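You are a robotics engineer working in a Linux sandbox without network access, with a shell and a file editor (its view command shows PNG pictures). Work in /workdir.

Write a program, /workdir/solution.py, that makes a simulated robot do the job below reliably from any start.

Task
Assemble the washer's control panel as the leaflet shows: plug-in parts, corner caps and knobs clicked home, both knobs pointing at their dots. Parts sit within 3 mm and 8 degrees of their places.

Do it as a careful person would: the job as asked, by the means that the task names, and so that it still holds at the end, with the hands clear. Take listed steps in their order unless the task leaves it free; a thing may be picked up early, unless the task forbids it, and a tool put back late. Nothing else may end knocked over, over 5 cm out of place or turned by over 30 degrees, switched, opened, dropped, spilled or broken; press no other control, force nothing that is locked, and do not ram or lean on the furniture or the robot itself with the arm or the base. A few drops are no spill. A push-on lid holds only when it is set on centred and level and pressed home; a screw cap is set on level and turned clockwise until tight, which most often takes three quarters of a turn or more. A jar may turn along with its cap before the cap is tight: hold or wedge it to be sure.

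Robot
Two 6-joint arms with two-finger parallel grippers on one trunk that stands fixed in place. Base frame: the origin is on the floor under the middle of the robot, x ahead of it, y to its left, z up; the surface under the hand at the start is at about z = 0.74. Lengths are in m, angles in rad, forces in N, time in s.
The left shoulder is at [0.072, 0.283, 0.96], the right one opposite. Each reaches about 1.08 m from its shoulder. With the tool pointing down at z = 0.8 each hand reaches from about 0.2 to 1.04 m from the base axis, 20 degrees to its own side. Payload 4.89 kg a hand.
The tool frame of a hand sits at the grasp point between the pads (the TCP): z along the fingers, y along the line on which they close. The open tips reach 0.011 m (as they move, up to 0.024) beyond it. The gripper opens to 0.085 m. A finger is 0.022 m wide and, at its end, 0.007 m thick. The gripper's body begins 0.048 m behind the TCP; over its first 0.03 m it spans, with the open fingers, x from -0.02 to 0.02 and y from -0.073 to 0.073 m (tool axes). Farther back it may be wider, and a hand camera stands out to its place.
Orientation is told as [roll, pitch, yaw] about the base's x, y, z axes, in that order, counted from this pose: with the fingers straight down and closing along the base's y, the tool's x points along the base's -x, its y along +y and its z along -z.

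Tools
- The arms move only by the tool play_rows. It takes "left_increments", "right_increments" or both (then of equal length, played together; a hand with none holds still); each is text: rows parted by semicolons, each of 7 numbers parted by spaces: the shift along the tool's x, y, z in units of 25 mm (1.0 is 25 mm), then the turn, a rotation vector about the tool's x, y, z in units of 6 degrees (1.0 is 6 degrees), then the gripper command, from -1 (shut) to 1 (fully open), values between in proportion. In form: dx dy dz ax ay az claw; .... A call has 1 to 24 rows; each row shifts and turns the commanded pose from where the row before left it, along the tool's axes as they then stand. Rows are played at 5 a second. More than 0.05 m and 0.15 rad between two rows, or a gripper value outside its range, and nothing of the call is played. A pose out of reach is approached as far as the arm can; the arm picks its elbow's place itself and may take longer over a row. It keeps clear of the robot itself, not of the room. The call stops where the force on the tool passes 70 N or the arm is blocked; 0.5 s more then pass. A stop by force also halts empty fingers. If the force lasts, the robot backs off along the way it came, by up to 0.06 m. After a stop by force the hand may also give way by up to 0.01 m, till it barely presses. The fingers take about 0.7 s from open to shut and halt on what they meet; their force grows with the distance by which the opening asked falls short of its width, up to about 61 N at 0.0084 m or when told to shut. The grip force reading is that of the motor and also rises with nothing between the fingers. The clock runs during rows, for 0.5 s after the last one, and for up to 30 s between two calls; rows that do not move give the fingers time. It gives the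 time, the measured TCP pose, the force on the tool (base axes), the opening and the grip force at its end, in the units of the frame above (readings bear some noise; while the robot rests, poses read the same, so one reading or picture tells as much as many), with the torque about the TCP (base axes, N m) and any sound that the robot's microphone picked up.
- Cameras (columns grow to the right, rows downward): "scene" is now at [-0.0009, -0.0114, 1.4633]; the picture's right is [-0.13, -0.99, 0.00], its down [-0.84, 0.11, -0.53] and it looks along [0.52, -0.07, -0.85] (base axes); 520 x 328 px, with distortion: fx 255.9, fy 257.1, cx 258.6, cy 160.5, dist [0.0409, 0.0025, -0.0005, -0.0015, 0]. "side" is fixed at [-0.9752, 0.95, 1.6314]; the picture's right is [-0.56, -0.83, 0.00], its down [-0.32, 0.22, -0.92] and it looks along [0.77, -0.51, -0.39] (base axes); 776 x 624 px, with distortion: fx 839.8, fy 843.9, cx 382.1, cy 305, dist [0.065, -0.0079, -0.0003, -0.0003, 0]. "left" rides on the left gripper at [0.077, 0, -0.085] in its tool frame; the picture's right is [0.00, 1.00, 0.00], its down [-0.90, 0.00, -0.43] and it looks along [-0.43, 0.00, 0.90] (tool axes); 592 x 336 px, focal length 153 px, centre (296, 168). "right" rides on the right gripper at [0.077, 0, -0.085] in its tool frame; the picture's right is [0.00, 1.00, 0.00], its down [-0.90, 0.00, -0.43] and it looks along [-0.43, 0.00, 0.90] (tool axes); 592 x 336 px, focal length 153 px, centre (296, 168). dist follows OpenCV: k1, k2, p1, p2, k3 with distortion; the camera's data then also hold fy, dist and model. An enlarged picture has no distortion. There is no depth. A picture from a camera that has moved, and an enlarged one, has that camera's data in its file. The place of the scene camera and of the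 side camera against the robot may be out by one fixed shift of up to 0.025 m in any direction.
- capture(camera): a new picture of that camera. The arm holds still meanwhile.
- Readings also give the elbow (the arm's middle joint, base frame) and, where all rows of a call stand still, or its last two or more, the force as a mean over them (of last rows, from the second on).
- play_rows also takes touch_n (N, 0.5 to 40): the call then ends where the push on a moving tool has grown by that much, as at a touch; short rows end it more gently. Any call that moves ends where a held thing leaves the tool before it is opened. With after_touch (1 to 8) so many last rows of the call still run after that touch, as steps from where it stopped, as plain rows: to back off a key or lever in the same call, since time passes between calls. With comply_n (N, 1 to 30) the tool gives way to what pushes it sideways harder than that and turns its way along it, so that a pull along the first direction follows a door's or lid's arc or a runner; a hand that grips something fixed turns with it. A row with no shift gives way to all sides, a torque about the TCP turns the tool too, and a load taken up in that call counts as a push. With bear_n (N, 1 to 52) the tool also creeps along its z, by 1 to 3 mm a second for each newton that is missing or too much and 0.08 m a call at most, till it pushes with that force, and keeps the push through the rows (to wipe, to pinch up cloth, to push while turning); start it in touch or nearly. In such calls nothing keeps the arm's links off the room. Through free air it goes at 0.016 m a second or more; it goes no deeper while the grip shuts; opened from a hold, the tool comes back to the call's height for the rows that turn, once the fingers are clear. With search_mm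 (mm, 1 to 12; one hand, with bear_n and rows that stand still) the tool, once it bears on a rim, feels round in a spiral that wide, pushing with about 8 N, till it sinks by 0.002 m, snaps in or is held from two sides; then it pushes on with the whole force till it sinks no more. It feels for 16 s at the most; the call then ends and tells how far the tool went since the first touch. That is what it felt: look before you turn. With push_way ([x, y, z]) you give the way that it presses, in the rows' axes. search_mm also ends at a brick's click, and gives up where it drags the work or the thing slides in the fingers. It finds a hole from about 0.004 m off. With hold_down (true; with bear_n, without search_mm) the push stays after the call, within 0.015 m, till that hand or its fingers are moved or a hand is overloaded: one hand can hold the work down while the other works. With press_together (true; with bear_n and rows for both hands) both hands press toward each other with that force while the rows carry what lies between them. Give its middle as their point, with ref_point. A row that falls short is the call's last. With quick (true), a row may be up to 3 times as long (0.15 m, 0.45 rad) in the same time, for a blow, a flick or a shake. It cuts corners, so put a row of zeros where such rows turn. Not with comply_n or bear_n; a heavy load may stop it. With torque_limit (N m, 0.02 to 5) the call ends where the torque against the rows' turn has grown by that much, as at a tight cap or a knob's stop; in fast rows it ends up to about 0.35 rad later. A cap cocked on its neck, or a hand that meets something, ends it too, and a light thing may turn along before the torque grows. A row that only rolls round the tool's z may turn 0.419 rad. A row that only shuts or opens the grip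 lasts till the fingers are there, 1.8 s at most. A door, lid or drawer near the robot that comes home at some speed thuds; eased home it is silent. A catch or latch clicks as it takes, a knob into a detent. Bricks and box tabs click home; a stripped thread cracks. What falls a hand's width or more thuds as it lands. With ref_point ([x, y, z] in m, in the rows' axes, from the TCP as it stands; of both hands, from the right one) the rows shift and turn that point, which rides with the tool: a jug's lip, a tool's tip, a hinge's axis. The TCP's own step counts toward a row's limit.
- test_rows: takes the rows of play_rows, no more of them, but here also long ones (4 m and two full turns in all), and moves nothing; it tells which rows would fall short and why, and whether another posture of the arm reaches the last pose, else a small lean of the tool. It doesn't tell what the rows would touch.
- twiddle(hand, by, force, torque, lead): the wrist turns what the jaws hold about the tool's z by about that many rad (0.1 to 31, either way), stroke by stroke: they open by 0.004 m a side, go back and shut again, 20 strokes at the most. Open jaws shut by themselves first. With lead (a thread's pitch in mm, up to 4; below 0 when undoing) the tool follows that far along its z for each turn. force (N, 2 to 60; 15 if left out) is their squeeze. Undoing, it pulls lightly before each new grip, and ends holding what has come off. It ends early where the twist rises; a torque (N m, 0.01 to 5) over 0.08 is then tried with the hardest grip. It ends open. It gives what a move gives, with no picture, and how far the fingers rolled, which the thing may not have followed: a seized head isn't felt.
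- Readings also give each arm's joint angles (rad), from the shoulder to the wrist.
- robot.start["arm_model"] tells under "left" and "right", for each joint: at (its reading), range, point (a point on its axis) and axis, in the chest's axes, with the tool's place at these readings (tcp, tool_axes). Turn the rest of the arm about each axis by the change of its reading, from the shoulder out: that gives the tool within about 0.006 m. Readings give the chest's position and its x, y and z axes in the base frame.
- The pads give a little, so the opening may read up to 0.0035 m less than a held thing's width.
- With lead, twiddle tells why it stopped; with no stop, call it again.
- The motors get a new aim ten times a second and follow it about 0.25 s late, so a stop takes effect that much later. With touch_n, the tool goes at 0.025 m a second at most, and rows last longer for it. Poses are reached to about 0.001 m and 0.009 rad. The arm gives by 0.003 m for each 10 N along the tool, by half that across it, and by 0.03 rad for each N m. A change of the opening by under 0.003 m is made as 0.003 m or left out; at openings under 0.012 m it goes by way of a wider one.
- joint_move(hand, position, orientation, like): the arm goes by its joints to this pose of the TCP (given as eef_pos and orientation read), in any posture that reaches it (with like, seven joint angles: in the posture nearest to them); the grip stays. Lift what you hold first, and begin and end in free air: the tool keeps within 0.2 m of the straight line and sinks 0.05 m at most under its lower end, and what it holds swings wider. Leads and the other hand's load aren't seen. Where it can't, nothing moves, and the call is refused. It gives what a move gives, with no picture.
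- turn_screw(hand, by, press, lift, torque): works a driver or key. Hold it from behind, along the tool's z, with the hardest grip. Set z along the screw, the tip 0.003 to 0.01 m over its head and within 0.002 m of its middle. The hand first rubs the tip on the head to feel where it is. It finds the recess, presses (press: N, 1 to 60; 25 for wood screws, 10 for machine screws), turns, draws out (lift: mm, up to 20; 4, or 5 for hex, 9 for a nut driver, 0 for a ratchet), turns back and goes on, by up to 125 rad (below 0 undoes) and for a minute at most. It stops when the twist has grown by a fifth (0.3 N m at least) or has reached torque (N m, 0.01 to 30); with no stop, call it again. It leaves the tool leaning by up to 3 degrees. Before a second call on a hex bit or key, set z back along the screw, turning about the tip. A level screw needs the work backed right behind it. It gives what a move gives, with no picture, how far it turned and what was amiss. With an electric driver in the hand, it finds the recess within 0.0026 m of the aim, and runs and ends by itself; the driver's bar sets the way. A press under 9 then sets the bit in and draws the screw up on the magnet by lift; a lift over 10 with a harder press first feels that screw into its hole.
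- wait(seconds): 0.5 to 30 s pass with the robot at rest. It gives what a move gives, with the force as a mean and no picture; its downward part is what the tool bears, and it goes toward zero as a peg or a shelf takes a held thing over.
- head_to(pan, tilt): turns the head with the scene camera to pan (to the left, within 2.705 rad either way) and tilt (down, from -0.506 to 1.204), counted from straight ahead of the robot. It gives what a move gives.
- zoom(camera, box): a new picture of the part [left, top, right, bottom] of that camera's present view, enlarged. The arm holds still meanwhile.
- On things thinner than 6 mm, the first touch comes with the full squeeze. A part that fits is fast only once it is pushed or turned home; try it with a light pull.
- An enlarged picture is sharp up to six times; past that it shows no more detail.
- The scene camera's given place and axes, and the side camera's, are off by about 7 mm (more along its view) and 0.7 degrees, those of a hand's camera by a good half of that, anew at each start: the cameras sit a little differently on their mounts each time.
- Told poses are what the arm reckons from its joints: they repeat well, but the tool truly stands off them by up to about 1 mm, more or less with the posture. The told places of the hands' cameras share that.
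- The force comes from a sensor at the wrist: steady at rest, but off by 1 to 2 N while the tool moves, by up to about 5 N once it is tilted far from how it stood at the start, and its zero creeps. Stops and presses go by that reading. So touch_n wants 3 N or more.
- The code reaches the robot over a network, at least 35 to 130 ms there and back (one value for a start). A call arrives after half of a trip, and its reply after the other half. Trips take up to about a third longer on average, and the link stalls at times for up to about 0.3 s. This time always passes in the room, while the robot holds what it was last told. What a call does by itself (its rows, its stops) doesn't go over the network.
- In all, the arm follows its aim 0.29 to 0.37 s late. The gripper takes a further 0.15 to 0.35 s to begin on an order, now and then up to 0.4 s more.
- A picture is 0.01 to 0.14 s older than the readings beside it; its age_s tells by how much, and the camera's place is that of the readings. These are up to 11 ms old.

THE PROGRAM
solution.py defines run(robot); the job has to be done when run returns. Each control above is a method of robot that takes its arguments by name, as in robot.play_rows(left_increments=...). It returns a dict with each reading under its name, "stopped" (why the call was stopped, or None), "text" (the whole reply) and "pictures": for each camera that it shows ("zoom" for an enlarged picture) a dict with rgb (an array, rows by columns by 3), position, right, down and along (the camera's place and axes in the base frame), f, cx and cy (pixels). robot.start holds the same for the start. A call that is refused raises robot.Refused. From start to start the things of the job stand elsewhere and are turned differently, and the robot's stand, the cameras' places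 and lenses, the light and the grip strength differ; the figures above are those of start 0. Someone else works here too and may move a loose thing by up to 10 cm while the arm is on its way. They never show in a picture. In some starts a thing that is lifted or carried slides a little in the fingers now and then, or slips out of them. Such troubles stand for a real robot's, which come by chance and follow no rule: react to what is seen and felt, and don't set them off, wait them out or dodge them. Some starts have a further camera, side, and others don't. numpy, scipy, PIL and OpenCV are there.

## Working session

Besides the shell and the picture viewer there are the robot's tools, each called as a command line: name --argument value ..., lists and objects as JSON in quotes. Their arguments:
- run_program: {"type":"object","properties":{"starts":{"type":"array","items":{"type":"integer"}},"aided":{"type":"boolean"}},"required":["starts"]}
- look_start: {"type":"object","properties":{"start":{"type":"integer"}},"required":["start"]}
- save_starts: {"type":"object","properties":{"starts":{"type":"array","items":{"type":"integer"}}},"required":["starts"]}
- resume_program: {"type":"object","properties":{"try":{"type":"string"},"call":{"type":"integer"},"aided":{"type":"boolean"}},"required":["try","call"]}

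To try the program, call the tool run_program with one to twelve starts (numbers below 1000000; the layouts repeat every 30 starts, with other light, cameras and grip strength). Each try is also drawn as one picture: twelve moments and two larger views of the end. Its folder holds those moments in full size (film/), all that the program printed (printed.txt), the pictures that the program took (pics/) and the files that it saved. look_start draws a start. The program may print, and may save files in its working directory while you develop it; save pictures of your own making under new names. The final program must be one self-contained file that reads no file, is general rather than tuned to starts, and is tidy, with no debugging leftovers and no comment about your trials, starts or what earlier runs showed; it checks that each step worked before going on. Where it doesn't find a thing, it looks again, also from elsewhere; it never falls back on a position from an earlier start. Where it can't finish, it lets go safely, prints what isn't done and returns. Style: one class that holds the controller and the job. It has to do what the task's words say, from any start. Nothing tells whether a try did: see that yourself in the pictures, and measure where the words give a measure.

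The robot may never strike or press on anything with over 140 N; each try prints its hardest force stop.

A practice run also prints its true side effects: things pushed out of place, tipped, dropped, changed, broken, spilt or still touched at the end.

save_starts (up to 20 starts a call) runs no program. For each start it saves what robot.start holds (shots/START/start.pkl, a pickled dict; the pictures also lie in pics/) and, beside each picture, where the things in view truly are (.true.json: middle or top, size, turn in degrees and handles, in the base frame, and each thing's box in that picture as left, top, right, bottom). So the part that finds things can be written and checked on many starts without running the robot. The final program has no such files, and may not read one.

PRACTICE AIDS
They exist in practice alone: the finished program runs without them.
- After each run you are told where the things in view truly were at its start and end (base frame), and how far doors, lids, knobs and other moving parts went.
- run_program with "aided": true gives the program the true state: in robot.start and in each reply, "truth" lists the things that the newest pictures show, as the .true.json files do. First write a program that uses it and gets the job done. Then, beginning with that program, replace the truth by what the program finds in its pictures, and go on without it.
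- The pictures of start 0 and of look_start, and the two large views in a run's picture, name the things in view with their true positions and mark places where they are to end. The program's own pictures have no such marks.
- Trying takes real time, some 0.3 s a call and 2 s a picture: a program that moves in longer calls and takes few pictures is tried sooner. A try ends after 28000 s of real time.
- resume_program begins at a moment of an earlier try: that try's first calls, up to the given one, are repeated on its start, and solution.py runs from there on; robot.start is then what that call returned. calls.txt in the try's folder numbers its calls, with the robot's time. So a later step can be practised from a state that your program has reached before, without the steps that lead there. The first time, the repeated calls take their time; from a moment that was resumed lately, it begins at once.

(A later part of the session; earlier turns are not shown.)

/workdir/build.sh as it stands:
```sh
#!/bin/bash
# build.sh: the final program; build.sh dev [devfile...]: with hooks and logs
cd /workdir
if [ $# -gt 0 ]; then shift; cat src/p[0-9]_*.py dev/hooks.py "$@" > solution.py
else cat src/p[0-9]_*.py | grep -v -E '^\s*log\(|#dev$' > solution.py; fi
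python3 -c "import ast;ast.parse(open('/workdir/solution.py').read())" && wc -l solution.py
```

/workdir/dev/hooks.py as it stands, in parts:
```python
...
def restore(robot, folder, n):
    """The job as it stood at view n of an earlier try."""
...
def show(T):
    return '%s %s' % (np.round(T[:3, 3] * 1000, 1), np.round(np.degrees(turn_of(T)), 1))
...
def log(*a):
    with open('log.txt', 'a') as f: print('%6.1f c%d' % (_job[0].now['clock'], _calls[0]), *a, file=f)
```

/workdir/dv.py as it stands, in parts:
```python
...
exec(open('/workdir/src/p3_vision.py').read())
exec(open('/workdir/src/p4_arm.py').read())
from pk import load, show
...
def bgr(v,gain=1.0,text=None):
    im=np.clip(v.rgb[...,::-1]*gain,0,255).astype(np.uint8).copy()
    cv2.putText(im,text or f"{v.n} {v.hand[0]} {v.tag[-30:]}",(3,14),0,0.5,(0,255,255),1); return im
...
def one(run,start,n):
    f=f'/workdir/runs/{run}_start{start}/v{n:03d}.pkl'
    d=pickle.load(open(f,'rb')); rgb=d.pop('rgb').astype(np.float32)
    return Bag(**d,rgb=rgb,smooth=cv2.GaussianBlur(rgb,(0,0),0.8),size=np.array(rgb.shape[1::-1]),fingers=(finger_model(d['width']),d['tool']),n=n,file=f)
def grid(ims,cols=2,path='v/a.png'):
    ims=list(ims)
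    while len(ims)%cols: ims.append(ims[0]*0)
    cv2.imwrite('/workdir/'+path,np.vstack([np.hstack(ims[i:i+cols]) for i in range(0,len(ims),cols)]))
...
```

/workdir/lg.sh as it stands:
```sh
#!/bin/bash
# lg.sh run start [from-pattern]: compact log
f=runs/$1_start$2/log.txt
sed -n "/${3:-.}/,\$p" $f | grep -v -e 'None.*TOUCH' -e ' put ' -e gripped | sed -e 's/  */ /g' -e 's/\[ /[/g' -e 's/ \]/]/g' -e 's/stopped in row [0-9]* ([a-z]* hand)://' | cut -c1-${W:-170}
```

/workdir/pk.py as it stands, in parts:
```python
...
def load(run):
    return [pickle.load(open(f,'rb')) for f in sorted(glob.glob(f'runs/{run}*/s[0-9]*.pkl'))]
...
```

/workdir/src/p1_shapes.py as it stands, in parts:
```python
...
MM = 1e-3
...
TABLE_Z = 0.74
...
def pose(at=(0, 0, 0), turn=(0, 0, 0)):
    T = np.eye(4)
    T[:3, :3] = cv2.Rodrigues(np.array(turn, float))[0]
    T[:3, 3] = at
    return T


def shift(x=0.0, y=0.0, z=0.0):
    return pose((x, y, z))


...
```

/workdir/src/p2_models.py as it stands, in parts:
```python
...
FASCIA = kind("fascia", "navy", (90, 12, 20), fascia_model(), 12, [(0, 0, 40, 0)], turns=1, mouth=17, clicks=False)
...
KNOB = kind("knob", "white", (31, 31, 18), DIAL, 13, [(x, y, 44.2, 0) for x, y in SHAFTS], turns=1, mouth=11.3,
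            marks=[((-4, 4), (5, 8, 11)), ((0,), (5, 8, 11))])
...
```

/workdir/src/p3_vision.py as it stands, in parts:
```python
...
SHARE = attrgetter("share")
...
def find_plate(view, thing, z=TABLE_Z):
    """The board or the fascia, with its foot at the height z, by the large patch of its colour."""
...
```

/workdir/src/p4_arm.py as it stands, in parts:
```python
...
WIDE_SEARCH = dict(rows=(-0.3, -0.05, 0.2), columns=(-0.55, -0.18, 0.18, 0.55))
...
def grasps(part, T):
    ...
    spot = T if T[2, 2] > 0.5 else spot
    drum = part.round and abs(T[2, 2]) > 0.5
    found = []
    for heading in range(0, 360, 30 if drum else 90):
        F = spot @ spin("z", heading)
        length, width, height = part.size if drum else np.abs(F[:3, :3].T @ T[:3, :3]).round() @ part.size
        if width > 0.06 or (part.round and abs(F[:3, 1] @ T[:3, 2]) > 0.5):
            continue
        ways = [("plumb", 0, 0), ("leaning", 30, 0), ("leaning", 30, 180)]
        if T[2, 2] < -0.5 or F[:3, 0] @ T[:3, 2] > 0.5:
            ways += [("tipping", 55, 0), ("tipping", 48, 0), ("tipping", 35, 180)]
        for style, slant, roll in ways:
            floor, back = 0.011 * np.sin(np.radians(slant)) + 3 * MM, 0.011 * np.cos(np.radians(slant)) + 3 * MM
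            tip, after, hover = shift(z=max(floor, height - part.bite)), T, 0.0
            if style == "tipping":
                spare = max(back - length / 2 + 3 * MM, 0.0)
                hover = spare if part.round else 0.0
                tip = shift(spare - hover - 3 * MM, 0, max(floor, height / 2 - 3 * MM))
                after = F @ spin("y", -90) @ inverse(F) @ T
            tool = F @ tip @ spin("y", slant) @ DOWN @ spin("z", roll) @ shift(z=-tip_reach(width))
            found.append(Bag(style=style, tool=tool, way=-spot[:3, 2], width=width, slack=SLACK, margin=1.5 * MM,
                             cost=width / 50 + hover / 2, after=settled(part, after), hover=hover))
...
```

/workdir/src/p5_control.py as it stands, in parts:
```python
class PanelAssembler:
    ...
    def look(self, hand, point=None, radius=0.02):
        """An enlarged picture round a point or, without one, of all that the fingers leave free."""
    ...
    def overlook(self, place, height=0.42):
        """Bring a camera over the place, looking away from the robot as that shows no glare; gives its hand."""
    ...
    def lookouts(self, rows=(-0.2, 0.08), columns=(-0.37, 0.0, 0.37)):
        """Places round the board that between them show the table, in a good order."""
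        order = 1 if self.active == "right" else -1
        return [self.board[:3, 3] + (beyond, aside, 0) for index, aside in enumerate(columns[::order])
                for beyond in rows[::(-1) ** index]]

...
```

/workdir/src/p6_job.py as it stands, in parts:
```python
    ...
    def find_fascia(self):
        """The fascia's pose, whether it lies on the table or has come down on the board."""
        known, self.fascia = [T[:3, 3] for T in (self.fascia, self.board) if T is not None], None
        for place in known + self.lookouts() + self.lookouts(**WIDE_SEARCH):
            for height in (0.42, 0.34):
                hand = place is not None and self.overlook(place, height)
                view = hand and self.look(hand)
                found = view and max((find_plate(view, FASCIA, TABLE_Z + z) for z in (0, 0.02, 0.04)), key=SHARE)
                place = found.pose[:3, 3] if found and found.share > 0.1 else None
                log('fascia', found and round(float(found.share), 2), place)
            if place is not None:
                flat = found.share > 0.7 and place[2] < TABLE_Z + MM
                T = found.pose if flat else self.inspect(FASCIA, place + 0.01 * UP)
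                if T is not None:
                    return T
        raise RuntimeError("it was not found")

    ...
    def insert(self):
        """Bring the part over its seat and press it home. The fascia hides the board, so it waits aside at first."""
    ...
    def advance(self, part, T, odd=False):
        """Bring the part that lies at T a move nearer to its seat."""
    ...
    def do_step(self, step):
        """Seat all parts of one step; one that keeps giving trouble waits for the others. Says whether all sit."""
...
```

```bash
cd /workdir && python3 - <<'E'
import re
p='src/p4_arm.py'; s=open(p).read()
s=s.replace("""        ways = [("plumb", 0, 0), ("leaning", 30, 0), ("leaning", 30, 180)]
""","""        ways = [("plumb", 0, 0), ("leaning", 30, 0), ("leaning", 30, 180)]
        bite = max(part.bite, height / 2 + 3 * MM) if part.round and not drum else part.bite
""")
s=s.replace("shift(z=max(floor, height - part.bite)), T, 0.0","shift(z=max(floor, height - bite)), T, 0.0")
open(p,'w').write(s)
p='src/p6_job.py'; s=open(p).read()
old=s[s.index("        for place in known + self.lookouts()"):s.index("                T = found.pose if flat else")]
new='''        for place in known + self.lookouts() + self.lookouts(**WIDE_SEARCH):
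            found = None
            for height in (0.42, 0.34):
                hand = self.overlook(place, height)
                view = hand and self.look(hand)
                seen = view and max((find_plate(view, FASCIA, TABLE_Z + z) for z in (0, 0.02, 0.04)), key=SHARE)
                log('fascia', seen and round(float(seen.share), 2), seen and show(seen.pose))
                if not (seen and seen.share > 0.1):
                    break
                found, place = seen, seen.pose[:3, 3]
            if found:
                flat = found.share > 0.7 and place[2] < TABLE_Z + MM
'''
s=s.replace(old,new)
open(p,'w').write(s)
E
sed -n 18,40p src/p6_job.py; cat dev/hooks.py; ls; ./lg.sh 031 110 'DROP fascia' | head -40
```

```text
        """The fascia's pose, whether it lies on the table or has come down on the board."""
        known, self.fascia = [T[:3, 3] for T in (self.fascia, self.board) if T is not None], None
        for place in known + self.lookouts() + self.lookouts(**WIDE_SEARCH):
            found = None
            for height in (0.42, 0.34):
                hand = self.overlook(place, height)
                view = hand and self.look(hand)
                seen = view and max((find_plate(view, FASCIA, TABLE_Z + z) for z in (0, 0.02, 0.04)), key=SHARE)
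                log('fascia', seen and round(float(seen.share), 2), seen and show(seen.pose))
                if not (seen and seen.share > 0.1):
                    break
                found, place = seen, seen.pose[:3, 3]
            if found:
                flat = found.share > 0.7 and place[2] < TABLE_Z + MM
                T = found.pose if flat else self.inspect(FASCIA, place + 0.01 * UP)
                if T is not None:
                    return T
        raise RuntimeError("it was not found")

    def find(self, part):
        """The pose in which a part of this kind rests on the table, seen from close by."""
        if part is FASCIA:
            return self.find_fascia()


# ---- development hooks (never part of the final program)
import pickle, sys, time, traceback
_look = PanelAssembler.look
_count = [0]
_calls = [0]
_job = [None]
class _Counting:
    def __init__(self, robot): self._r = robot
    def __getattr__(self, name):
        f = getattr(self._r, name)
        if name in ('start', 'Refused'): return f
        def call(*a, **k):
            _calls[0] += 1
            r = f(*a, **k)
            j = _job[0]
            if name == 'play_rows' and j is not None:
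                hand = 'left' if 'left_increments' in k else 'right'
                with open('motion.txt', 'a') as o:
                    A = j.aim[hand] @ DOWN  # (aim before the call)
                    print(_calls[0], r['clock'], hand, *np.round(A[:3, 3], 5), *np.round(Rotation.from_matrix(A[:3, :3]).as_euler('xyz'), 4), *r[hand + '_eef_pos'], *r[hand + '_orientation'],
                          *r[hand + '_contact_force'], r[hand + '_grip_width'], int(bool(r['stopped'])), file=o)
            return r
        return call
def _named(x):
    if isinstance(x, Bag) and 'kind' in vars(x): return Bag(**{**vars(x), 'kind': x.kind.name})
    if isinstance(x, list): return [_named(y) for y in x]
    return x
def _unnamed(x):
    if isinstance(x, Bag) and 'kind' in vars(x): return Bag(**{**vars(x), 'kind': next(k for k in KINDS if k.name == x.kind)})
    if isinstance(x, list): return [_unnamed(y) for y in x]
    return x
def restore(robot, folder, n):
    """The job as it stood at view n of an earlier try."""
    job = PanelAssembler.__new__(PanelAssembler)
    d = pickle.load(open('/workdir/runs/%s/v%03d.pkl' % (folder, n), 'rb'))
    vars(job).update({k: _unnamed(v) for k, v in d['state'].items()})
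    def old(n, plate, stand):
        d = pickle.load(open('/workdir/runs/%s/v%03d.pkl' % (folder, n), 'rb')); rgb = d['rgb'].astype(np.float32)
        return Bag(n=n, plate=plate, stand=stand, hand=d['hand'], camera=d['camera'], tool=d['tool'], f=d['f'], centre=d['centre'], rgb=rgb,
                   smooth=cv2.GaussianBlur(rgb, (0, 0), 0.8), size=np.array(rgb.shape[1::-1]), fingers=(finger_model(d['width']), d['tool']))
    job.portraits = {k: [old(*v) for v in vs] for k, vs in job.portraits.items()}
    if job.load: job.latest = job.load
    vars(job).setdefault('setbacks', 0)
    job.robot = _Counting(robot); _job[0] = job; _calls[0] = d['call']; _count[0] = n + 1
    return job
def _saving_look(self, hand, *a, **k):
    view = _look(self, hand, *a, **k)
    view.n = _count[0]
    caller = '/'.join(f.name for f in traceback.extract_stack()[-4:-1])
    state = {k: _named(v) for k, v in vars(self).items() if k not in ('robot', 'portraits')}
    state['portraits'] = {k: [(v.n, v.plate, v.stand) for v in vs] for k, vs in self.portraits.items()}
    state['now'] = {k: v for k, v in self.now.items() if k != 'pictures'}
    pickle.dump(dict(rgb=view.rgb.astype(np.uint8), camera=view.camera, tool=view.tool, f=view.f, centre=view.centre, hand=hand,
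                     width=self.now[hand + '_grip_width'], tag=caller, board=self.board, leaflet=self.leaflet, clock=self.now['clock'],
                     load=self.load and (self.load.kind.name, self.load.held), seated=[(p.kind.name, p.seat) for p in self.seated],
                     state=state, call=_calls[0]),
                open('v%03d.pkl' % _count[0], 'wb'))
    _count[0] += 1
    return view
PanelAssembler.look = _saving_look
def show(T):
    return '%s %s' % (np.round(T[:3, 3] * 1000, 1), np.round(np.degrees(turn_of(T)), 1))
_init = PanelAssembler.__init__
def _init2(self, robot):
    _job[0] = self; _init(self, _Counting(robot))
PanelAssembler.__init__ = _init2
def log(*a):
    with open('log.txt', 'a') as f: print('%6.1f c%d' % (_job[0].now['clock'], _calls[0]), *a, file=f)
ba0.py
blobs.pkl
build.sh
dev
devlib.py
dv.py
ex1.py
ex2.py
ex3.py
ex4.py
fallen.pkl
geo.py
geo1.pkl
geo1.py
geo2.py
geo3.py
geo4.py
he0.npy
he0L.npy
lg.sh
lint.py
mont.py
pics
pk.py
pushes.py
runs
shots
solution.py
src
src_bak1
src_bak2
src_bak3
src_bak4
src_bak5
src_bak6
start0
t1.py
t10.py
t11.py
t12.py
t13.py
t14.py
t15.py
t16.py
t17.py
t18.py
t19.py
t2.py
t20.py
t21.py
t22.py
t3.py
t4.py
t5.py
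t6.py
t7.py
t8.py
t9.py
v
 855.9 c538 DROP fascia [334.2 103.3 820.3] [-0. -0.3 -8.7] on board [-0.5 -146.5 80.3] [0.3 -0.3 85.3]
 857.6 c539 TROUBLE fascia it slipped out of the fingers
 892.7 c561 fascia 0.0 None
 892.7 c561 fascia False None
 895.9 c563 fascia 0.47 [0.33095648 0.09354634 0.76]
 899.8 c565 fascia 0.0 None
 903.4 c567 fascia 0.39 [0.74122367 0.1552043 0.74]
 907.2 c569 fascia 0.0 None
 909.8 c571 fascia 0.0 None
 909.8 c571 fascia False None
 912.6 c573 fascia 0.0 None
 912.6 c573 fascia False None
 920.6 c576 fascia 0.5 [0.3326243 0.11149181 0.76]
 929.1 c579 fascia 0.0 None
 937.5 c583 fascia 0.0 None
 937.5 c583 fascia False None
 943.8 c586 fascia 0.0 None
 943.8 c586 fascia False None
 946.0 c588 fascia 0.0 None
 946.0 c588 fascia False None
 948.5 c590 fascia 0.0 None
 948.5 c590 fascia False None
 951.7 c592 fascia 0.2 [0.47873249 0.14132085 0.78]
 955.3 c594 fascia 0.0 None
 957.5 c596 fascia 0.0 None
 957.5 c596 fascia False None
 959.6 c598 fascia 0.0 None
 959.6 c598 fascia False None
 967.1 c601 fascia 0.0 None
 967.1 c601 fascia False None
 969.5 c603 fascia 0.0 None
 969.5 c603 fascia False None
 972.0 c605 fascia 0.23 [0.48197921 0.04084987 0.78]
 975.9 c607 fascia 0.0 None
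 979.9 c609 fascia 0.0 None
 979.9 c609 fascia False None
 982.5 c611 fascia 0.0 None
 982.5 c611 fascia False None
 984.7 c613 fascia 0.0 None
 984.7 c613 fascia False None
```

```bash
cd /workdir && python3 - <<'E'
import pickle,glob
for f in sorted(glob.glob('runs/031_start110/v*.pkl'))[185:215]:
    try:
        d=pickle.load(open(f,'rb'))
    except Exception as e:
        import sys; sys.path.insert(0,'.'); import dv; d=pickle.load(open(f,'rb'))
    print(f, d['call'], d['tag'], d['clock'])
E
sed -n 1,60p dv.py; ls runs | tail -5; sed -n 535,545p runs/031_start110/calls.txt | cut -c1-150
```

```text
runs/031_start110/v185.pkl 505 advance/_pick2/pick 802.8
runs/031_start110/v186.pkl 507 do_step/advance/insert 805.9
runs/031_start110/v187.pkl 508 do_step/advance/insert 805.9
runs/031_start110/v188.pkl 510 insert/enter/sight_both 807.3
runs/031_start110/v189.pkl 512 insert/enter/sight_both 809.1
runs/031_start110/v190.pkl 518 confirm/portray/portrait 819.6
runs/031_start110/v191.pkl 520 confirm/portray/portrait 821.9
runs/031_start110/v192.pkl 522 confirm/portray/portrait 824.1
runs/031_start110/v193.pkl 528 do_step/find/find_fascia 837.0
runs/031_start110/v194.pkl 530 do_step/find/find_fascia 839.9
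runs/031_start110/v195.pkl 532 advance/_pick2/pick 845.6
runs/031_start110/v196.pkl 537 advance/_pick2/pick 852.0
runs/031_start110/v197.pkl 543 do_step/recover/find_board 862.6
runs/031_start110/v198.pkl 545 do_step/recover/find_board 864.6
runs/031_start110/v199.pkl 547 do_step/recover/find_board 867.4
runs/031_start110/v200.pkl 549 do_step/recover/find_board 870.9
runs/031_start110/v201.pkl 553 do_step/recover/find_board 879.9
runs/031_start110/v202.pkl 556 do_step/recover/find_board 886.6
runs/031_start110/v203.pkl 558 recover/survey/scan 889.3
runs/031_start110/v204.pkl 561 do_step/recover/find_fascia 892.7
runs/031_start110/v205.pkl 563 do_step/recover/find_fascia 895.9
runs/031_start110/v206.pkl 565 do_step/recover/find_fascia 899.8
runs/031_start110/v207.pkl 567 do_step/recover/find_fascia 903.4
runs/031_start110/v208.pkl 569 do_step/recover/find_fascia 907.2
runs/031_start110/v209.pkl 571 do_step/recover/find_fascia 909.8
runs/031_start110/v210.pkl 573 do_step/recover/find_fascia 912.6
runs/031_start110/v211.pkl 576 do_step/recover/find_fascia 920.6
runs/031_start110/v212.pkl 579 do_step/recover/find_fascia 929.1
runs/031_start110/v213.pkl 583 do_step/recover/find_fascia 937.5
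runs/031_start110/v214.pkl 586 do_step/recover/find_fascia 943.8
# offline helpers
import sys, pickle, glob
exec(open('/workdir/src/p1_shapes.py').read())
import os
if os.path.exists('/workdir/src/p2_models.py'): exec(open('/workdir/src/p2_models.py').read())
exec(open('/workdir/src/p3_vision.py').read())
exec(open('/workdir/src/p4_arm.py').read())
from pk import load, show
from mont import mont
def mkview(p, mount=np.zeros(6), gain=1.0):
    C=np.eye(4); C[:3,:3]=Rotation.from_matrix(np.array([p['right'],p['down'],p['along']]).T).as_matrix(); C[:3,3]=p['position']
    rgb=p['rgb'].astype(np.float32)*np.float32(gain)
    return Bag(fingers=([],np.eye(4)),tool=C@inverse(LENS),told=C,camera=C@pose(mount[:3],mount[3:6]),f=p['f'],centre=np.array([p['cx'],p['cy']])-0.5,rgb=rgb,smooth=cv2.GaussianBlur(rgb,(0,0),0.8),size=np.array(rgb.shape[1::-1]))
def draw(view, items, k=2, gain=1.3):
    im=cv2.resize(np.clip(view.rgb[...,::-1]*gain,0,255).astype(np.uint8),None,fx=k,fy=k,interpolation=cv2.INTER_CUBIC)
    for model,T,others in items:
        e=outline(view,model,T,others,4.0)
        if not len(e.points): continue
        match(e,T,3); ok=(np.abs(misses(e,T))<1.3)&(e.weight>0.5)
        for p,o in zip(project(view,apply(T,e.points)),ok):
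            cv2.circle(im,tuple(np.int32(((p+0.5)*k-0.5)*16)),14,(0,255,0) if o else (255,0,255),-1,cv2.LINE_AA,4)
    return im
def views(run, start=None):
    out=[]
    for f in sorted(glob.glob(f'/workdir/runs/{run}_start{start if start is not None else "*"}/v[0-9]*.pkl')):
        d=pickle.load(open(f,'rb')); rgb=d.pop('rgb').astype(np.float32)
        out.append(Bag(**d,rgb=rgb,smooth=cv2.GaussianBlur(rgb,(0,0),0.8),size=np.array(rgb.shape[1::-1]),fingers=(finger_model(d['width']),d['tool']),n=int(f[-7:-4]),file=f))
    return out
def bgr(v,gain=1.0,text=None):
    im=np.clip(v.rgb[...,::-1]*gain,0,255).astype(np.uint8).copy()
    cv2.putText(im,text or f"{v.n} {v.hand[0]} {v.tag[-30:]}",(3,14),0,0.5,(0,255,255),1); return im
KIND={k.name:k for k in KINDS}
def showT(T): return '%s %s' % (np.round(T[:3, 3] * 1000, 1), np.round(np.degrees(turn_of(T)), 1))
def load_job(run, start, n):
    """A job object (without a robot) as it stood at view n."""
    g = {}
    exec(open('/workdir/solution.py').read(), g)
    g['log'] = lambda *a: print(*a)
    class R: Refused = Exception
    job = g['restore'](R(), f'{run}_start{start}', n)
    return g, job
def one(run,start,n):
    f=f'/workdir/runs/{run}_start{start}/v{n:03d}.pkl'
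    d=pickle.load(open(f,'rb')); rgb=d.pop('rgb').astype(np.float32)
    return Bag(**d,rgb=rgb,smooth=cv2.GaussianBlur(rgb,(0,0),0.8),size=np.array(rgb.shape[1::-1]),fingers=(finger_model(d['width']),d['tool']),n=n,file=f)
def grid(ims,cols=2,path='v/a.png'):
    ims=list(ims)
    while len(ims)%cols: ims.append(ims[0]*0)
    cv2.imwrite('/workdir/'+path,np.vstack([np.hstack(ims[i:i+cols]) for i in range(0,len(ims),cols)]))
log=lambda *a: None
031_start110
031_start111
031_start112
031_start91
031_start93
535 850.3 s play_rows
536 852.0 s play_rows
537 852.1 s zoom
538 855.9 s play_rows
539 857.6 s play_rows
540 859.0 s play_rows
541 860.1 s play_rows
542 862.6 s play_rows
543 862.7 s zoom
544 864.6 s play_rows
545 864.6 s zoom
```

```bash
cd /workdir && cat > dev/r10.py <<'E'

def run(robot):
    job = restore(robot, '031_start110', 203)
    T = job.find_fascia()
    job.advance(FASCIA, T)
    print(job.do_step([FASCIA]))
E
./build.sh dev dev/r10.py; python3 - <<'E'
from dv import *
grid([cv2.resize(bgr(one('031',110,n)),(592,336)) for n in (197,200,205,206,207,211)])
E
sed -n 1,200p src/p3_vision.py | grep -n "def find_plate" ; awk '/^def find_plate/,/^def find_leaflet/' src/p3_vision.py
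```

```text
1823 solution.py
def find_plate(view, thing, z=TABLE_Z):
    """The board or the fascia, with its foot at the height z, by the large patch of its colour."""
    colours, valid, places = top_view(view, z + 0.008, 3 * MM)
    toned = tones(colours)[..., :2]
    table, own = tones(PAINT["table"])[:2], tones(PAINT[thing.paint])[:2]
    mask = valid & (np.linalg.norm(toned - own, axis=2) < np.linalg.norm(toned - table, axis=2))
    mask = cv2.morphologyEx(mask.astype(np.uint8), cv2.MORPH_CLOSE, np.ones((5, 5), np.uint8))
    count, labels = cv2.connectedComponents(cv2.morphologyEx(mask, cv2.MORPH_OPEN, np.ones((5, 5), np.uint8)))
    best = Bag(pose=None, share=0.0)
    for label in range(1, count):
        patch = places[labels == label][:, :2].astype(np.float32)
        (x, y), sides, heading = cv2.minAreaRect(patch)
        if 0.18 < max(sides) < 0.38 and 0.05 < min(sides) < 0.16:
            heading += 90 * (sides[0] < sides[1])
            poses = [shift(x, y, z) @ spin("z", heading + half + a) for half in (0, 180) for a in range(-6, 7, 2)]
            for _, guess in sweep(view, thing.model, poses, radius=0.012 + abs(0.3 - max(sides)) / 2)[:3]:
                found = fit([view], thing.model, guess, reaches=(5, 3, 3))
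                best = found if found.share > best.share and found.count > 100 else best
    return best


def find_leaflet(view, near):
```

View /workdir/v/a.png

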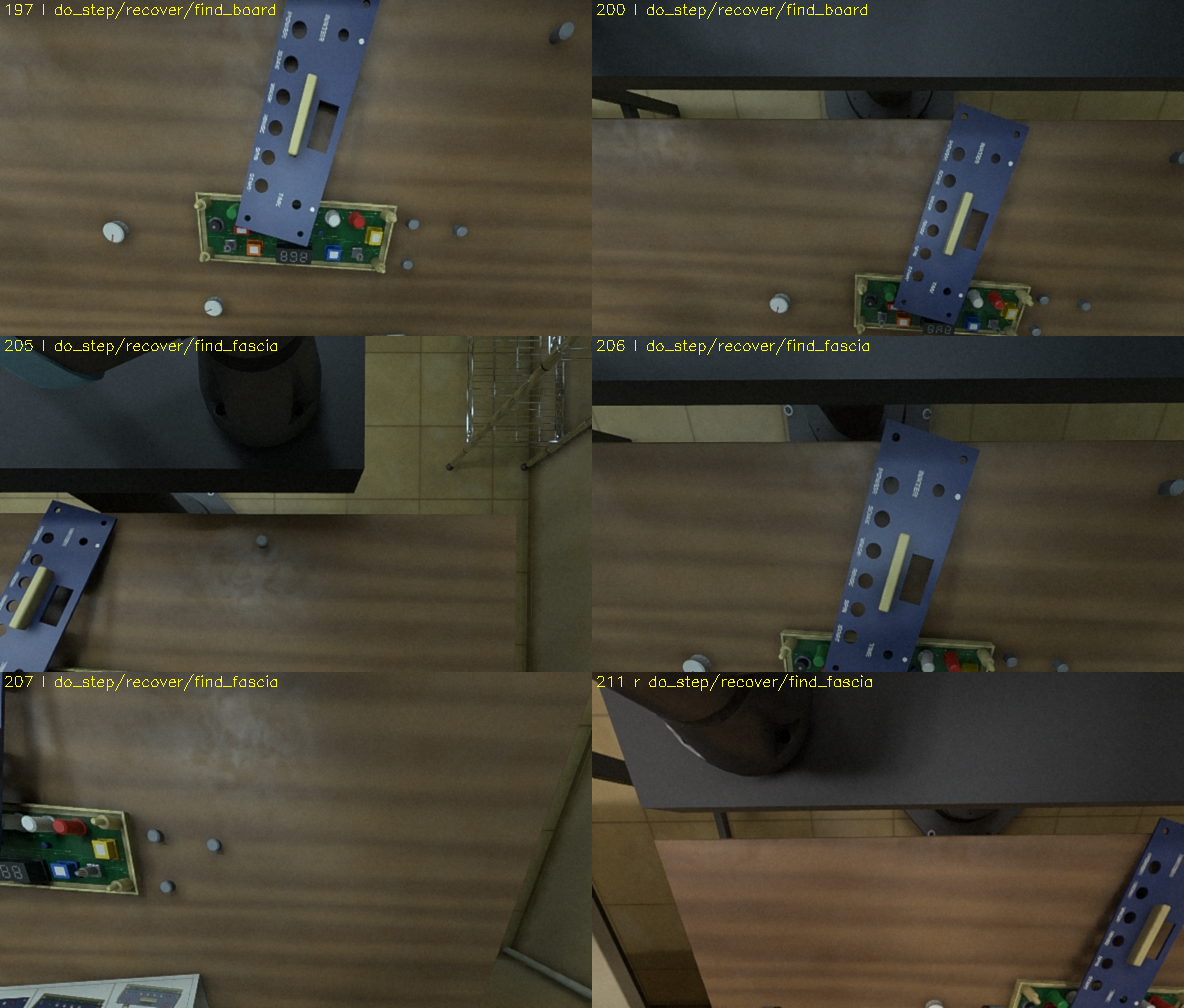

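resume_program --try "031_start110" --call 558

```text
start 110: the program crashed; ended at 893 s after 3 calls; force stops 0; side effects: none; picture: runs/032_start110/film.png
truly, at the start (base frame, m): control board middle [0.48, 0.093, 0.768], turned -94.0 degrees; power button middle [0.293, -0.181, 0.756], turned -111.0 degrees; programme button middle [0.42, -0.297, 0.756], turned 77.0 degrees; programme button middle [0.295, -0.11, 0.756], turned 161.0 degrees; programme button middle [0.627, -0.272, 0.756], turned -29.0 degrees; programme button middle [0.42, -0.13, 0.756], turned -11.0 degrees; start button middle [0.622, -0.174, 0.756], turned 124.0 degrees; panel fascia middle [0.306, 0.115, 0.75], turned 84.0 degrees; motor relay middle [0.551, 0.536, 0.748], turned -76.0 degrees; pump relay middle [0.285, 0.37, 0.748], turned 44.0 degrees; valve relay middle [0.572, 0.325, 0.748], turned 178.0 degrees; fuse carrier middle [0.359, 0.496, 0.745], turned 58.0 degrees; display module middle [0.617, 0.08, 0.752], turned 154.0 degrees; round buzzer middle [0.622, 0.322, 0.749], turned 31.0 degrees; corner cap middle [0.533, 0.28, 0.748], turned 174.0 degrees; corner cap middle [0.467, 0.277, 0.748], turned -68.0 degrees
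truly, at the end (base frame, m): control board middle [0.48, 0.093, 0.768], turned -94.0 degrees; power button middle [0.457, 0.185, 0.774], turned -84.0 degrees; programme button middle [0.454, 0.149, 0.774], turned 133.0 degrees; programme button middle [0.452, 0.113, 0.775], turned 26.0 degrees; programme button middle [0.449, 0.077, 0.774], turned 15.0 degrees; start button middle [0.444, 0.005, 0.774], turned 150.0 degrees; panel fascia middle [0.33, 0.103, 0.778], turned -17.0 degrees; motor relay middle [0.509, 0.153, 0.763], turned 85.0 degrees; pump relay middle [0.5, 0.029, 0.763], turned -95.0 degrees; valve relay middle [0.483, 0.215, 0.763], turned -94.0 degrees; fuse carrier middle [0.471, 0.013, 0.763], turned 86.0 degrees; display module middle [0.508, 0.091, 0.769], turned -94.0 degrees; round buzzer middle [0.466, -0.028, 0.762], turned 27.0 degrees; corner cap middle [0.533, 0.28, 0.748], turned 174.0 degrees; corner cap middle [0.467, 0.277, 0.748], turned -68.0 degrees; corner cap middle [0.478, 0.354, 0.748], turned -34.0 degrees
Traceback (most recent call last):
  File "solution.py", line 1821, in run
    T = job.find_fascia()
  File "solution.py", line 1247, in find_fascia
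    log('fascia', seen and round(float(seen.share), 2), seen and show(seen.pose))
                                                                 ~~~~^^^^^^^^^^^
  File "solution.py", line 1811, in show
    return '%s %s' % (np.round(T[:3, 3] * 1000, 1), np.round(np.degrees(turn_of(T)), 1))
                               ~^^^^^^^
TypeError: 'NoneType' object is not subscriptable
```

```bash
cd /workdir && sed -i "s/log('fascia', seen and round(float(seen.share), 2), seen and show(seen.pose))/log('fascia', seen and round(float(seen.share), 2), seen and seen.share and show(seen.pose))/" src/p6_job.py && grep -n "log('fascia'" src/p6_job.py && ./build.sh dev dev/r10.py && diff src/p4_arm.py src_bak6/p4_arm.py
```

```text
26:                log('fascia', seen and round(float(seen.share), 2), seen and seen.share and show(seen.pose))
436:        log('fascia', self.fascia is not None and show(self.fascia), 'leaflet', self.leaflet is not None and show(self.leaflet))
1823 solution.py
132d131
<         bite = max(part.bite, height / 2 + 3 * MM) if part.round and not drum else part.bite
137c136
<             tip, after, hover = shift(z=max(floor, height - bite)), T, 0.0
---
>             tip, after, hover = shift(z=max(floor, height - part.bite)), T, 0.0
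```

resume_program --try "031_start110" --call 558

```text
start 110: the program ran to its end; ended at 960 s after 39 calls; force stops 0; side effects: none; picture: runs/033_start110/film.png
truly, at the start (base frame, m): control board middle [0.48, 0.093, 0.768], turned -94.0 degrees; power button middle [0.293, -0.181, 0.756], turned -111.0 degrees; programme button middle [0.42, -0.297, 0.756], turned 77.0 degrees; programme button middle [0.295, -0.11, 0.756], turned 161.0 degrees; programme button middle [0.627, -0.272, 0.756], turned -29.0 degrees; programme button middle [0.42, -0.13, 0.756], turned -11.0 degrees; start button middle [0.622, -0.174, 0.756], turned 124.0 degrees; panel fascia middle [0.306, 0.115, 0.75], turned 84.0 degrees; motor relay middle [0.551, 0.536, 0.748], turned -76.0 degrees; pump relay middle [0.285, 0.37, 0.748], turned 44.0 degrees; valve relay middle [0.572, 0.325, 0.748], turned 178.0 degrees; fuse carrier middle [0.359, 0.496, 0.745], turned 58.0 degrees; display module middle [0.617, 0.08, 0.752], turned 154.0 degrees; round buzzer middle [0.622, 0.322, 0.749], turned 31.0 degrees; corner cap middle [0.533, 0.28, 0.748], turned 174.0 degrees; corner cap middle [0.467, 0.277, 0.748], turned -68.0 degrees
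truly, at the end (base frame, m): control board middle [0.48, 0.093, 0.768], turned -94.0 degrees; power button middle [0.457, 0.185, 0.774], turned -84.0 degrees; programme button middle [0.454, 0.149, 0.774], turned 133.0 degrees; programme button middle [0.447, 0.041, 0.774], turned 128.0 degrees; programme button middle [0.452, 0.113, 0.774], turned 26.0 degrees; programme button middle [0.449, 0.077, 0.774], turned 15.0 degrees; start button middle [0.444, 0.005, 0.774], turned 150.0 degrees; panel fascia middle [0.48, 0.093, 0.79], turned -94.0 degrees; motor relay middle [0.509, 0.153, 0.763], turned 85.0 degrees; pump relay middle [0.5, 0.029, 0.763], turned -95.0 degrees; valve relay middle [0.483, 0.215, 0.763], turned -94.0 degrees; display module middle [0.508, 0.091, 0.769], turned -94.0 degrees; round buzzer middle [0.466, -0.028, 0.762], turned 27.0 degrees; corner cap middle [0.533, 0.28, 0.748], turned 174.0 degrees; corner cap middle [0.467, 0.277, 0.748], turned -68.0 degrees; corner cap middle [0.478, 0.354, 0.748], turned -34.0 degrees
True
```

```bash
cd /workdir && cat runs/033_start110/log.txt | cut -c1-200 | head -30; echo; grep -n -A22 "PLAN display" runs/031_start110/log.txt | tail -45 | cut -c1-210
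```

```text
 892.6 c561 fascia 0.0 0.0
 895.8 c563 fascia 0.49 [331.6  93.4 760. ] [  0.    0.  -26.2]
 899.7 c565 fascia 0.0 0.0
 913.0 c571 inspect fascia 207 3 0.87 [332.7 102.3 768.8] [  0.9 -11.5 -16.4] [332.  93. 770.]
 913.0 c571 PLAN fascia plumb left [332.7 102.3 768.8] [  0.9 -11.5 -16.4] -> [480.3  92.7 780. ] [ -0.  -0. -94.] score 10.8 w 12.0 +9.0
 925.0 c574 pick 210 0.93 316 [-0.   0.3 -0. ] [0. 0. 0.] 0.0213
 929.7 c577   down [ 0.1  0.5 -0.5] [ 0.2 -0.2 -0.1]
 931.2 c578 gripped 0.012 50.9 [-6.4, 2.8, 12.0]
 931.2 c579 load 211 [0.87, 0.88, 0.86] 298 [ 0.2  0.2 -0. ] [ 0.3 -0.1 -0.2]
 940.9 c582 load 212 [0.93, 0.92, 0.93] 298 [ 0.  -0.2  0.3] [-0.   0.2  0.1]
 940.9 c583 board 213 0.8 404 [-0.2  0.3  0. ] [ 0.  0. -0.]
 943.9 c586 load 214 [0.86, 0.86, 0.87] 298 [ 0.  -0.   0.1] [-0.1 -0.   0. ]
 943.9 c586 off [-0.8  0.8 21.8] [ 0.   0.1 -0.1]
 945.2 c588 load 215 [0.85, 0.85, 0.85] 297 [ 0. -0. -0.] [ 0. -0. -0.]
 945.2 c588 off [ 0.5  0.1 22.2] [ 0.   0.1 -0.1]
 948.8 c589     ~ None stopped in row 14 (left hand): TOUCH
 948.8 c589   push 4 [1.  0.7 0.3] [ 0.  -0.1  0.1] [-0.6, 1.1, 0.5] 0.012
 960.1 c597 seen 216 3 [0.3 0.  0. ] [ 0.  0. -0.] 0.87 [ 0.  -0.2  0.2] [-0.  0.  0.]

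181: 553.0 c327 PLAN display tipping left [610.1  65.9 752. ] [ 26.3 112.7 112.7] -> [597.   59.7 740. ] [-0.   0.   3.7] score 15.6 w 54.0 +9.0
182- 560.3 c330 pick 118 0.4 359 [-0.2  0.  -0.7] [-0. -0. -0.] 0.0632
183- 565.4 c333   down [ 0.1 -0.6 -0.5] [-0.1  0.2 -0.1]
184- 567.1 c334 gripped 0.0541 49.2 [1.1, 0.0, 0.1]
185- 576.0 c337     ~ None stopped in row 8 (left hand): TOUCH
186- 576.0 c337 put True [ 0.4  0.3 -0.4] [0.1 0.1 0.2] 0.0541 [0.8, 1.0, 0.3]
187- 582.2 c342 examine display 120 [(0.88, [0.0, 0.0, 1.0]), (0.46, [0.0, -0.0, -1.0]), (0.38, [0.1, -1.0, 0.0]), (0.38, [-0.1, 1.0, 0.0])]
188- 582.2 c342   mark 120 0.88 0.405
189: 582.2 c342 PLAN display plumb left [597.1  60.5 740. ] [0.  0.  3.8] -> [508.7  90.9 752.3] [ -0.   -0.  -93.9] score 15.4 w 24.0 +9.0
190- 587.1 c344 pick 121 0.92 728 [ 0. -0.  0.] [ 0.  0. -0.] 0.0328
191- 591.8 c347   down [ 0.  -0.7 -0.1] [-0.1  0.1  0.1]
192- 593.5 c348 gripped 0.0239 50.6 [-0.8, -0.1, -0.7]
193- 593.5 c349 load 122 [0.85, 0.86, 0.86] 782 [0.1 0.1 0. ] [-0.3 -0.2 -0.1]
194- 597.8 c351 load 123 [0.58, 0.57, 0.16] 785 [ 0.  -0.1 -0.2] [ 0.1 -0.1  0. ]
195- 597.8 c352 board 124 0.65 931 [ 0.  -0.2  0. ] [0. 0. 0.]
196- 599.4 c354 load 125 [0.5, 0.51, 0.17] 637 [ 0.   0.1 -0. ] [-0.1 -0.1 -0. ]
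197- 599.4 c354 board 125 0.65 613 [-0.  -0.1  0. ] [ 0.  0. -0.]
198- 599.4 c354 off [-0.5  0.1 11.5] [ 0.  -0.2  0.3]
199- 601.4 c355     ~ None stopped in row 6 (left hand): TOUCH
200- 601.4 c355   push 4 [-0.1  0.2  5.4] [-0.1 -0.2  0.3] [-0.6, -0.6, -1.6] 0.0239
201- 603.0 c356     ~ None stopped in row 5 (left hand): TOUCH
202- 603.0 c356   push 12 [-0.1  0.4  3.8] [-0.1 -0.2  0.3] [0.1, -0.9, -2.8] 0.0239
203- 604.9 c357     ~ snap stopped in row 7 (left hand): TOUCH
204- 604.9 c357   push 20 [-0.3  0.   1.2] [-0.1 -0.2  0.3] [0.1, -1.0, -4.9] 0.0239
205- 617.9 c366 seen 126 3 [0.3 0.4 0. ] [0.  0.  0.1] 0.82 [-0.  -0.1  1.1] [0.  0.  0.4]
206- 627.1 c371 examine red button 130 [(0.78, [0.0, 0.0, 1.0]), (0.29, [-0.3, -1.0, -0.1]), (0.28, [0.0, -0.0, -1.0]), (0.24, [-0.1, 1.0, -0.1])]
207- 627.1 c371 PLAN red button plumb right [ 292.8 -181.7  740. ] [0. 0. 0.] -> [456.9 184.3 758. ] [ 0.   0.  26.2] score 12.8 w 16.0 +9.0
208- 630.7 c373 pick 131 0.85 247 [-0.3  0.1  0. ] [0. 0. 0.] 0.0244
209- 634.4 c375   down [-0.2  0.3  0.2] [-0.2  0.   0. ]
210- 635.9 c376 gripped 0.0156 50.5 [0.0, -0.3, 0.1]
211- 635.9 c377 load 132 [0.54, 0.54, 0.54] 260 [-0.  0.  0.] [ 0.1 -0.1 -0. ]
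```

```bash
cd /workdir && grep -n -B12 -A25 "c894" runs/031_start93/log.txt | cut -c1-220 | head -70
```

```text
488-1423.7 c873 examine knob 318 [(0.98, [-0.0, -0.0, -1.0]), (0.97, [-0.0, 0.0, -1.0]), (0.97, [0.0, -0.0, -1.0]), (0.97, [0.0, 0.0, -1.0])]
489-1423.7 c873 PLAN knob tipping right [ 653.2 -197.8  758.1] [173.8 -46.8  -0. ] -> [ 585.3 -222.3  755.6] [-110.5  -29.5 -110.5] score 16.3 w 31.0 +9.0
490-1429.8 c875 pick 319 0.82 224 [-0.7 -0.2  0. ] [ 0.   0.  -0.1] 0.04
491-1433.5 c877   down [ 0.9 -0.1  1. ] [-0.3  0.1  0. ]
492-1435.0 c878 gripped 0.0308 53.0 [1.1, 1.9, 3.8]
493-1442.5 c880     ~ None stopped in row 8 (right hand): TOUCH
494-1442.5 c880 put True [-0.8  0.6  0.2] [ 0.3 -0.1  0.1] 0.0308 [0.8, 0.9, -0.1]
495-1447.4 c885 examine knob 321 [(0.97, [0.9, 0.5, -0.0]), (0.6, [-0.9, -0.5, -0.0]), (0.23, [0.0, 0.0, -1.0]), (0.22, [0.0, -0.0, -1.0])]
496-1454.5 c887   mark 322 0.59 -0.078
497-1454.5 c887 PLAN knob plumb right [ 587.7 -225.9  755.7] [52.7 90.8 90.3] -> [ 571.  -213.6  755.6] [87.8 23.3 23.3] score 16.0 w 31.0 +9.0
498-1463.0 c890 pick 323 0.85 194 [ 0.2 -0.  -1.5] [ 0.   0.1 -0. ] 0.0408
499-1467.8 c893   down [0.7 0.6 0.4] [ 0. -0.  0.]
500:1469.9 c894     ~ None stopped in row 1 (right hand): the force on the tool passed its limit at 70 N (the readings are from after the stop); the commanded pose is now the measured one
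501:1469.9 c894 gripped 0.0 34.9 [2.3, 1.6, 6.1]
502:1469.9 c894 TROUBLE knob the fingers did not close on it
503-1487.8 c906 newcomer -0.11
504-1502.5 c913 inspect knob 329 3 0.81 [ 590.5 -231.3  755. ] [ 85.5  78.  112.6] [ 600. -227.  752.]
505-1502.5 c913 PLAN knob odd right [ 590.5 -231.3  755. ] [ 85.5  78.  112.6] -> [ 570.5 -231.3  755.5] [ 85.5  77.9 112.6] score 33.4 w 31.1 +6.5
506-1511.2 c915 pick 332 0.83 209 [-0.1  0.  -0.3] [-0. -0.  0.] 0.0372
507-1514.9 c917   down [0.1 0.1 0.2] [ 0.2  0.  -0. ]
508-1516.4 c918 gripped 0.0304 53.4 [0.9, 0.0, 0.2]
509-1520.6 c920     ~ None stopped in row 9 (right hand): TOUCH
510-1520.6 c920 put True [-0.8 -0.3 -0.1] [ 0.  -0.1  0. ] 0.0304 [0.6, -0.2, 0.4]
511-1525.5 c925 examine knob 334 [(0.96, [0.9, 0.5, -0.0]), (0.58, [-0.9, -0.5, -0.0]), (0.25, [-0.0, -0.0, -1.0]), (0.24, [0.0, 0.0, -1.0])]
512-1532.5 c927   mark 335 0.58 -0.079
513-1532.5 c927 PLAN knob tipping right [ 571.4 -231.6  755.7] [53.2 90.3 89.9] -> [ 579.3 -227.3  746. ] [  0.   0. 179.] score 9.2 w 31.0 +9.0
514-1535.0 c929 pick 336 0.37 344 [0.2 0.  0.2] [-0.   0.3 -0. ] 0.04
515-1538.9 c931   down [-0.1  1.2 -0.3] [ 0.2 -0.  -0.1]
516-1540.6 c932 gripped 0.03 53.7 [1.5, 0.5, 1.2]
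517-1547.8 c934     ~ None stopped in row 9 (right hand): TOUCH
518-1547.8 c934 put True [ 0.  -0.1 -2.4] [-0.2 -0.1  0.2] 0.03 [0.4, 2.0, 2.5]
519-1554.8 c939 examine knob 338 [(0.97, [0.0, 0.0, 1.0]), (0.96, [-0.0, 0.0, -1.0]), (0.96, [0.0, 0.0, -1.0]), (0.96, [0.0, -0.0, -1.0])]
520-1554.8 c939   mark 338 0.97 0.499
521-1554.8 c939 PLAN knob plumb right [ 578.8 -227.4  740. ] [  0.    0.  -76.7] -> [592.8 100.7 784.2] [ -0.   -0.  -90.5] score 10.4 w 31.0 +9.0
522-1559.3 c941 pick 339 0.94 356 [0.3 0.1 0. ] [0.  0.  0.4] 0.04
523-1563.0 c943   down [ 0.5 -0.2  0. ] [ 0.1 -0.1  0.2]
524-1564.9 c944 gripped 0.0308 52.8 [0.7, -0.4, 0.9]
525-1564.9 c945 load 340 [0.75, 0.75, 0.75] 429 [ 0.2 -0.  -0. ] [ 0.1 -0.5 -0.1]
526-1568.2 c947 load 341 [0.73, 0.74, 0.1] 417 [ 0.   0.  -0.1] [-0.1 -0.1  0.1]
527-1568.2 c948 board 342 0.86 372 [ 0.6 -0.7  0. ] [ 0.   0.  -0.2]
```

```bash
cd /workdir && cat > dev/r11.py <<'E'

def run(robot):
    job = restore(robot, '031_start93', 322)
    T = pose(np.array([587.7, -225.9, 755.7]) / 1000, np.radians([52.7, 90.8, 90.3]))
    job.advance(KNOB, T)
    print(job.do_step([KNOB]))
E
./build.sh dev dev/r11.py; sed -n 885,888p runs/031_start93/calls.txt | cut -c1-100
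```

```text
1823 solution.py
885 1447.5 s zoom
886 1454.5 s play_rows
887 1454.6 s zoom
888 1461.9 s play_rows
```

resume_program --try "031_start93" --call 887

```text
start 93: the program ran to its end; ended at 1558 s after 60 calls; force stops 0; side effects: none; picture: runs/034_start93/film.png
truly, at the start (base frame, m): control board middle [0.57, 0.0, 0.768], turned -90.0 degrees; power button middle [0.678, -0.199, 0.756], turned -84.0 degrees; programme button middle [0.435, -0.263, 0.756], turned -154.0 degrees; programme button middle [0.656, -0.077, 0.756], turned -91.0 degrees; programme button middle [0.59, -0.386, 0.756], turned -175.0 degrees; programme button middle [0.412, -0.2, 0.756], turned -74.0 degrees; start button middle [0.536, -0.42, 0.756], turned 147.0 degrees; panel fascia middle [0.424, 0.029, 0.75], turned -97.0 degrees; motor relay middle [0.743, 0.348, 0.748], turned -4.0 degrees; pump relay middle [0.676, -0.036, 0.748], turned -87.0 degrees; valve relay middle [0.574, 0.389, 0.748], turned -129.0 degrees; fuse carrier middle [0.528, 0.321, 0.745], turned -13.0 degrees; display module middle [0.56, 0.248, 0.752], turned 20.0 degrees; round buzzer middle [0.54, 0.178, 0.749], turned 93.0 degrees; corner cap middle [0.651, 0.169, 0.748], turned -117.0 degrees; corner cap middle [0.397, 0.243, 0.748], turned -123.0 degrees
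truly, at the end (base frame, m): control board middle [0.57, 0.0, 0.768], turned -90.0 degrees; power button middle [0.54, 0.09, 0.774], turned -1.0 degrees; programme button middle [0.54, 0.018, 0.774], turned -94.0 degrees; programme button middle [0.539, -0.054, 0.774], turned -120.0 degrees; programme button middle [0.54, -0.018, 0.774], turned -115.0 degrees; programme button middle [0.54, 0.054, 0.774], turned -14.0 degrees; start button middle [0.54, -0.09, 0.774], turned -153.0 degrees; panel fascia middle [0.57, 0.0, 0.79], turned -91.0 degrees; motor relay middle [0.594, 0.062, 0.764], turned -91.0 degrees; pump relay middle [0.593, -0.062, 0.763], turned 90.0 degrees; valve relay middle [0.564, 0.122, 0.763], turned 89.0 degrees; fuse carrier middle [0.565, -0.08, 0.763], turned -90.0 degrees; display module middle [0.598, 0.0, 0.768], turned -91.0 degrees; round buzzer middle [0.563, -0.122, 0.762], turned 145.0 degrees; corner cap middle [0.608, 0.136, 0.792], turned -147.0 degrees; corner cap middle [0.607, -0.136, 0.792], turned -170.0 degrees
True
```

```bash
cd /workdir && cut -c1-200 runs/034_start93/log.txt | grep -E "PLAN|gripped|TROUBLE|point|snap|put" ; rm -rf src_bak7; cp -r src src_bak7; ./build.sh && awk 'length>120' solution.py; python3 lint.py; grep -n -E "log\(|#dev|pickle|open\(|truth|import " solution.py; sed -n 1,30p solution.py
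```

```text
1454.5 c887 PLAN knob plumb right [ 587.7 -225.9  755.7] [52.7 90.8 90.3] -> [ 507.7 -236.9  755.6] [81.  46.5 46.5] score 11.5 w 31.0 +9.0
1468.0 c893 gripped 0.03 52.5 [0.9, 0.1, 0.5]
1473.6 c895 put True [-0.  -0.1  1.1] [-0.1  0.4 -0.1] 0.03 [1.2, -0.1, 1.0]
1485.9 c902 PLAN knob tipping right [ 510.4 -238.4  755.7] [81.1 47.  46.7] -> [ 518.2 -242.9  743.3] [ 0.   0.  90.2] score 14.5 w 31.0 +9.0
1498.5 c908 gripped 0.03 52.6 [1.0, 2.2, 3.7]
1505.7 c910 put True [-0.6 -1.5 -4. ] [ 0.2 -0.1 -0.1] 0.03 [0.8, 1.0, -1.1]
1511.8 c916 PLAN knob plumb right [ 519.2 -243.3  740. ] [  0.    0.  165.1] -> [592.8 100.8 784.2] [ -0.   -0.  -90.5] score 9.9 w 31.0 +9.0
1523.7 c922 gripped 0.0308 52.9 [1.0, 0.1, 0.5]
1538.7 c934 point 335 0.95 [ 0.3 -0.7  2.1] [0.  0.  0.3]
1549.0 c940     ~ snap stopped in row 8 (right hand): TOUCH
1723 solution.py
unused method __init__
unread fields []
8:from itertools import product
9:from operator import attrgetter
10:from types import SimpleNamespace as Bag
12:import cv2
13:import numpy as np
14:from scipy import ndimage
15:from scipy.spatial import cKDTree
16:from scipy.spatial.transform import Rotation
337:    return np.log(np.asarray(rgb, np.float32) + 10.0) @ mix.T
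563:    return np.hypot(colour, np.log(blob.area / usual_area(part)) / 0.35)
"""Assembles the washer's control panel as the leaflet shows.

The board, the fascia and every part are described as a few simple solids. Fitting their edges to the pictures of the
hand cameras tells where they are. Each part is stood upright if need be, lined up over its seat by sight, pressed home
by force and checked by its click or by sight, step by step in the leaflet's order. After a setback the robot looks
where things are now and goes on from there.
"""
from itertools import product
from operator import attrgetter
from types import SimpleNamespace as Bag

import cv2
import numpy as np
from scipy import ndimage
from scipy.spatial import cKDTree
from scipy.spatial.transform import Rotation

MM = 1e-3
UP = np.array([0.0, 0.0, 1.0])
TABLE_Z = 0.74

# ---------------------------------------------------------------- poses (4 x 4 matrices)


def pose(at=(0, 0, 0), turn=(0, 0, 0)):
    T = np.eye(4)
    T[:3, :3] = cv2.Rodrigues(np.array(turn, float))[0]
    T[:3, 3] = at
    return T
```

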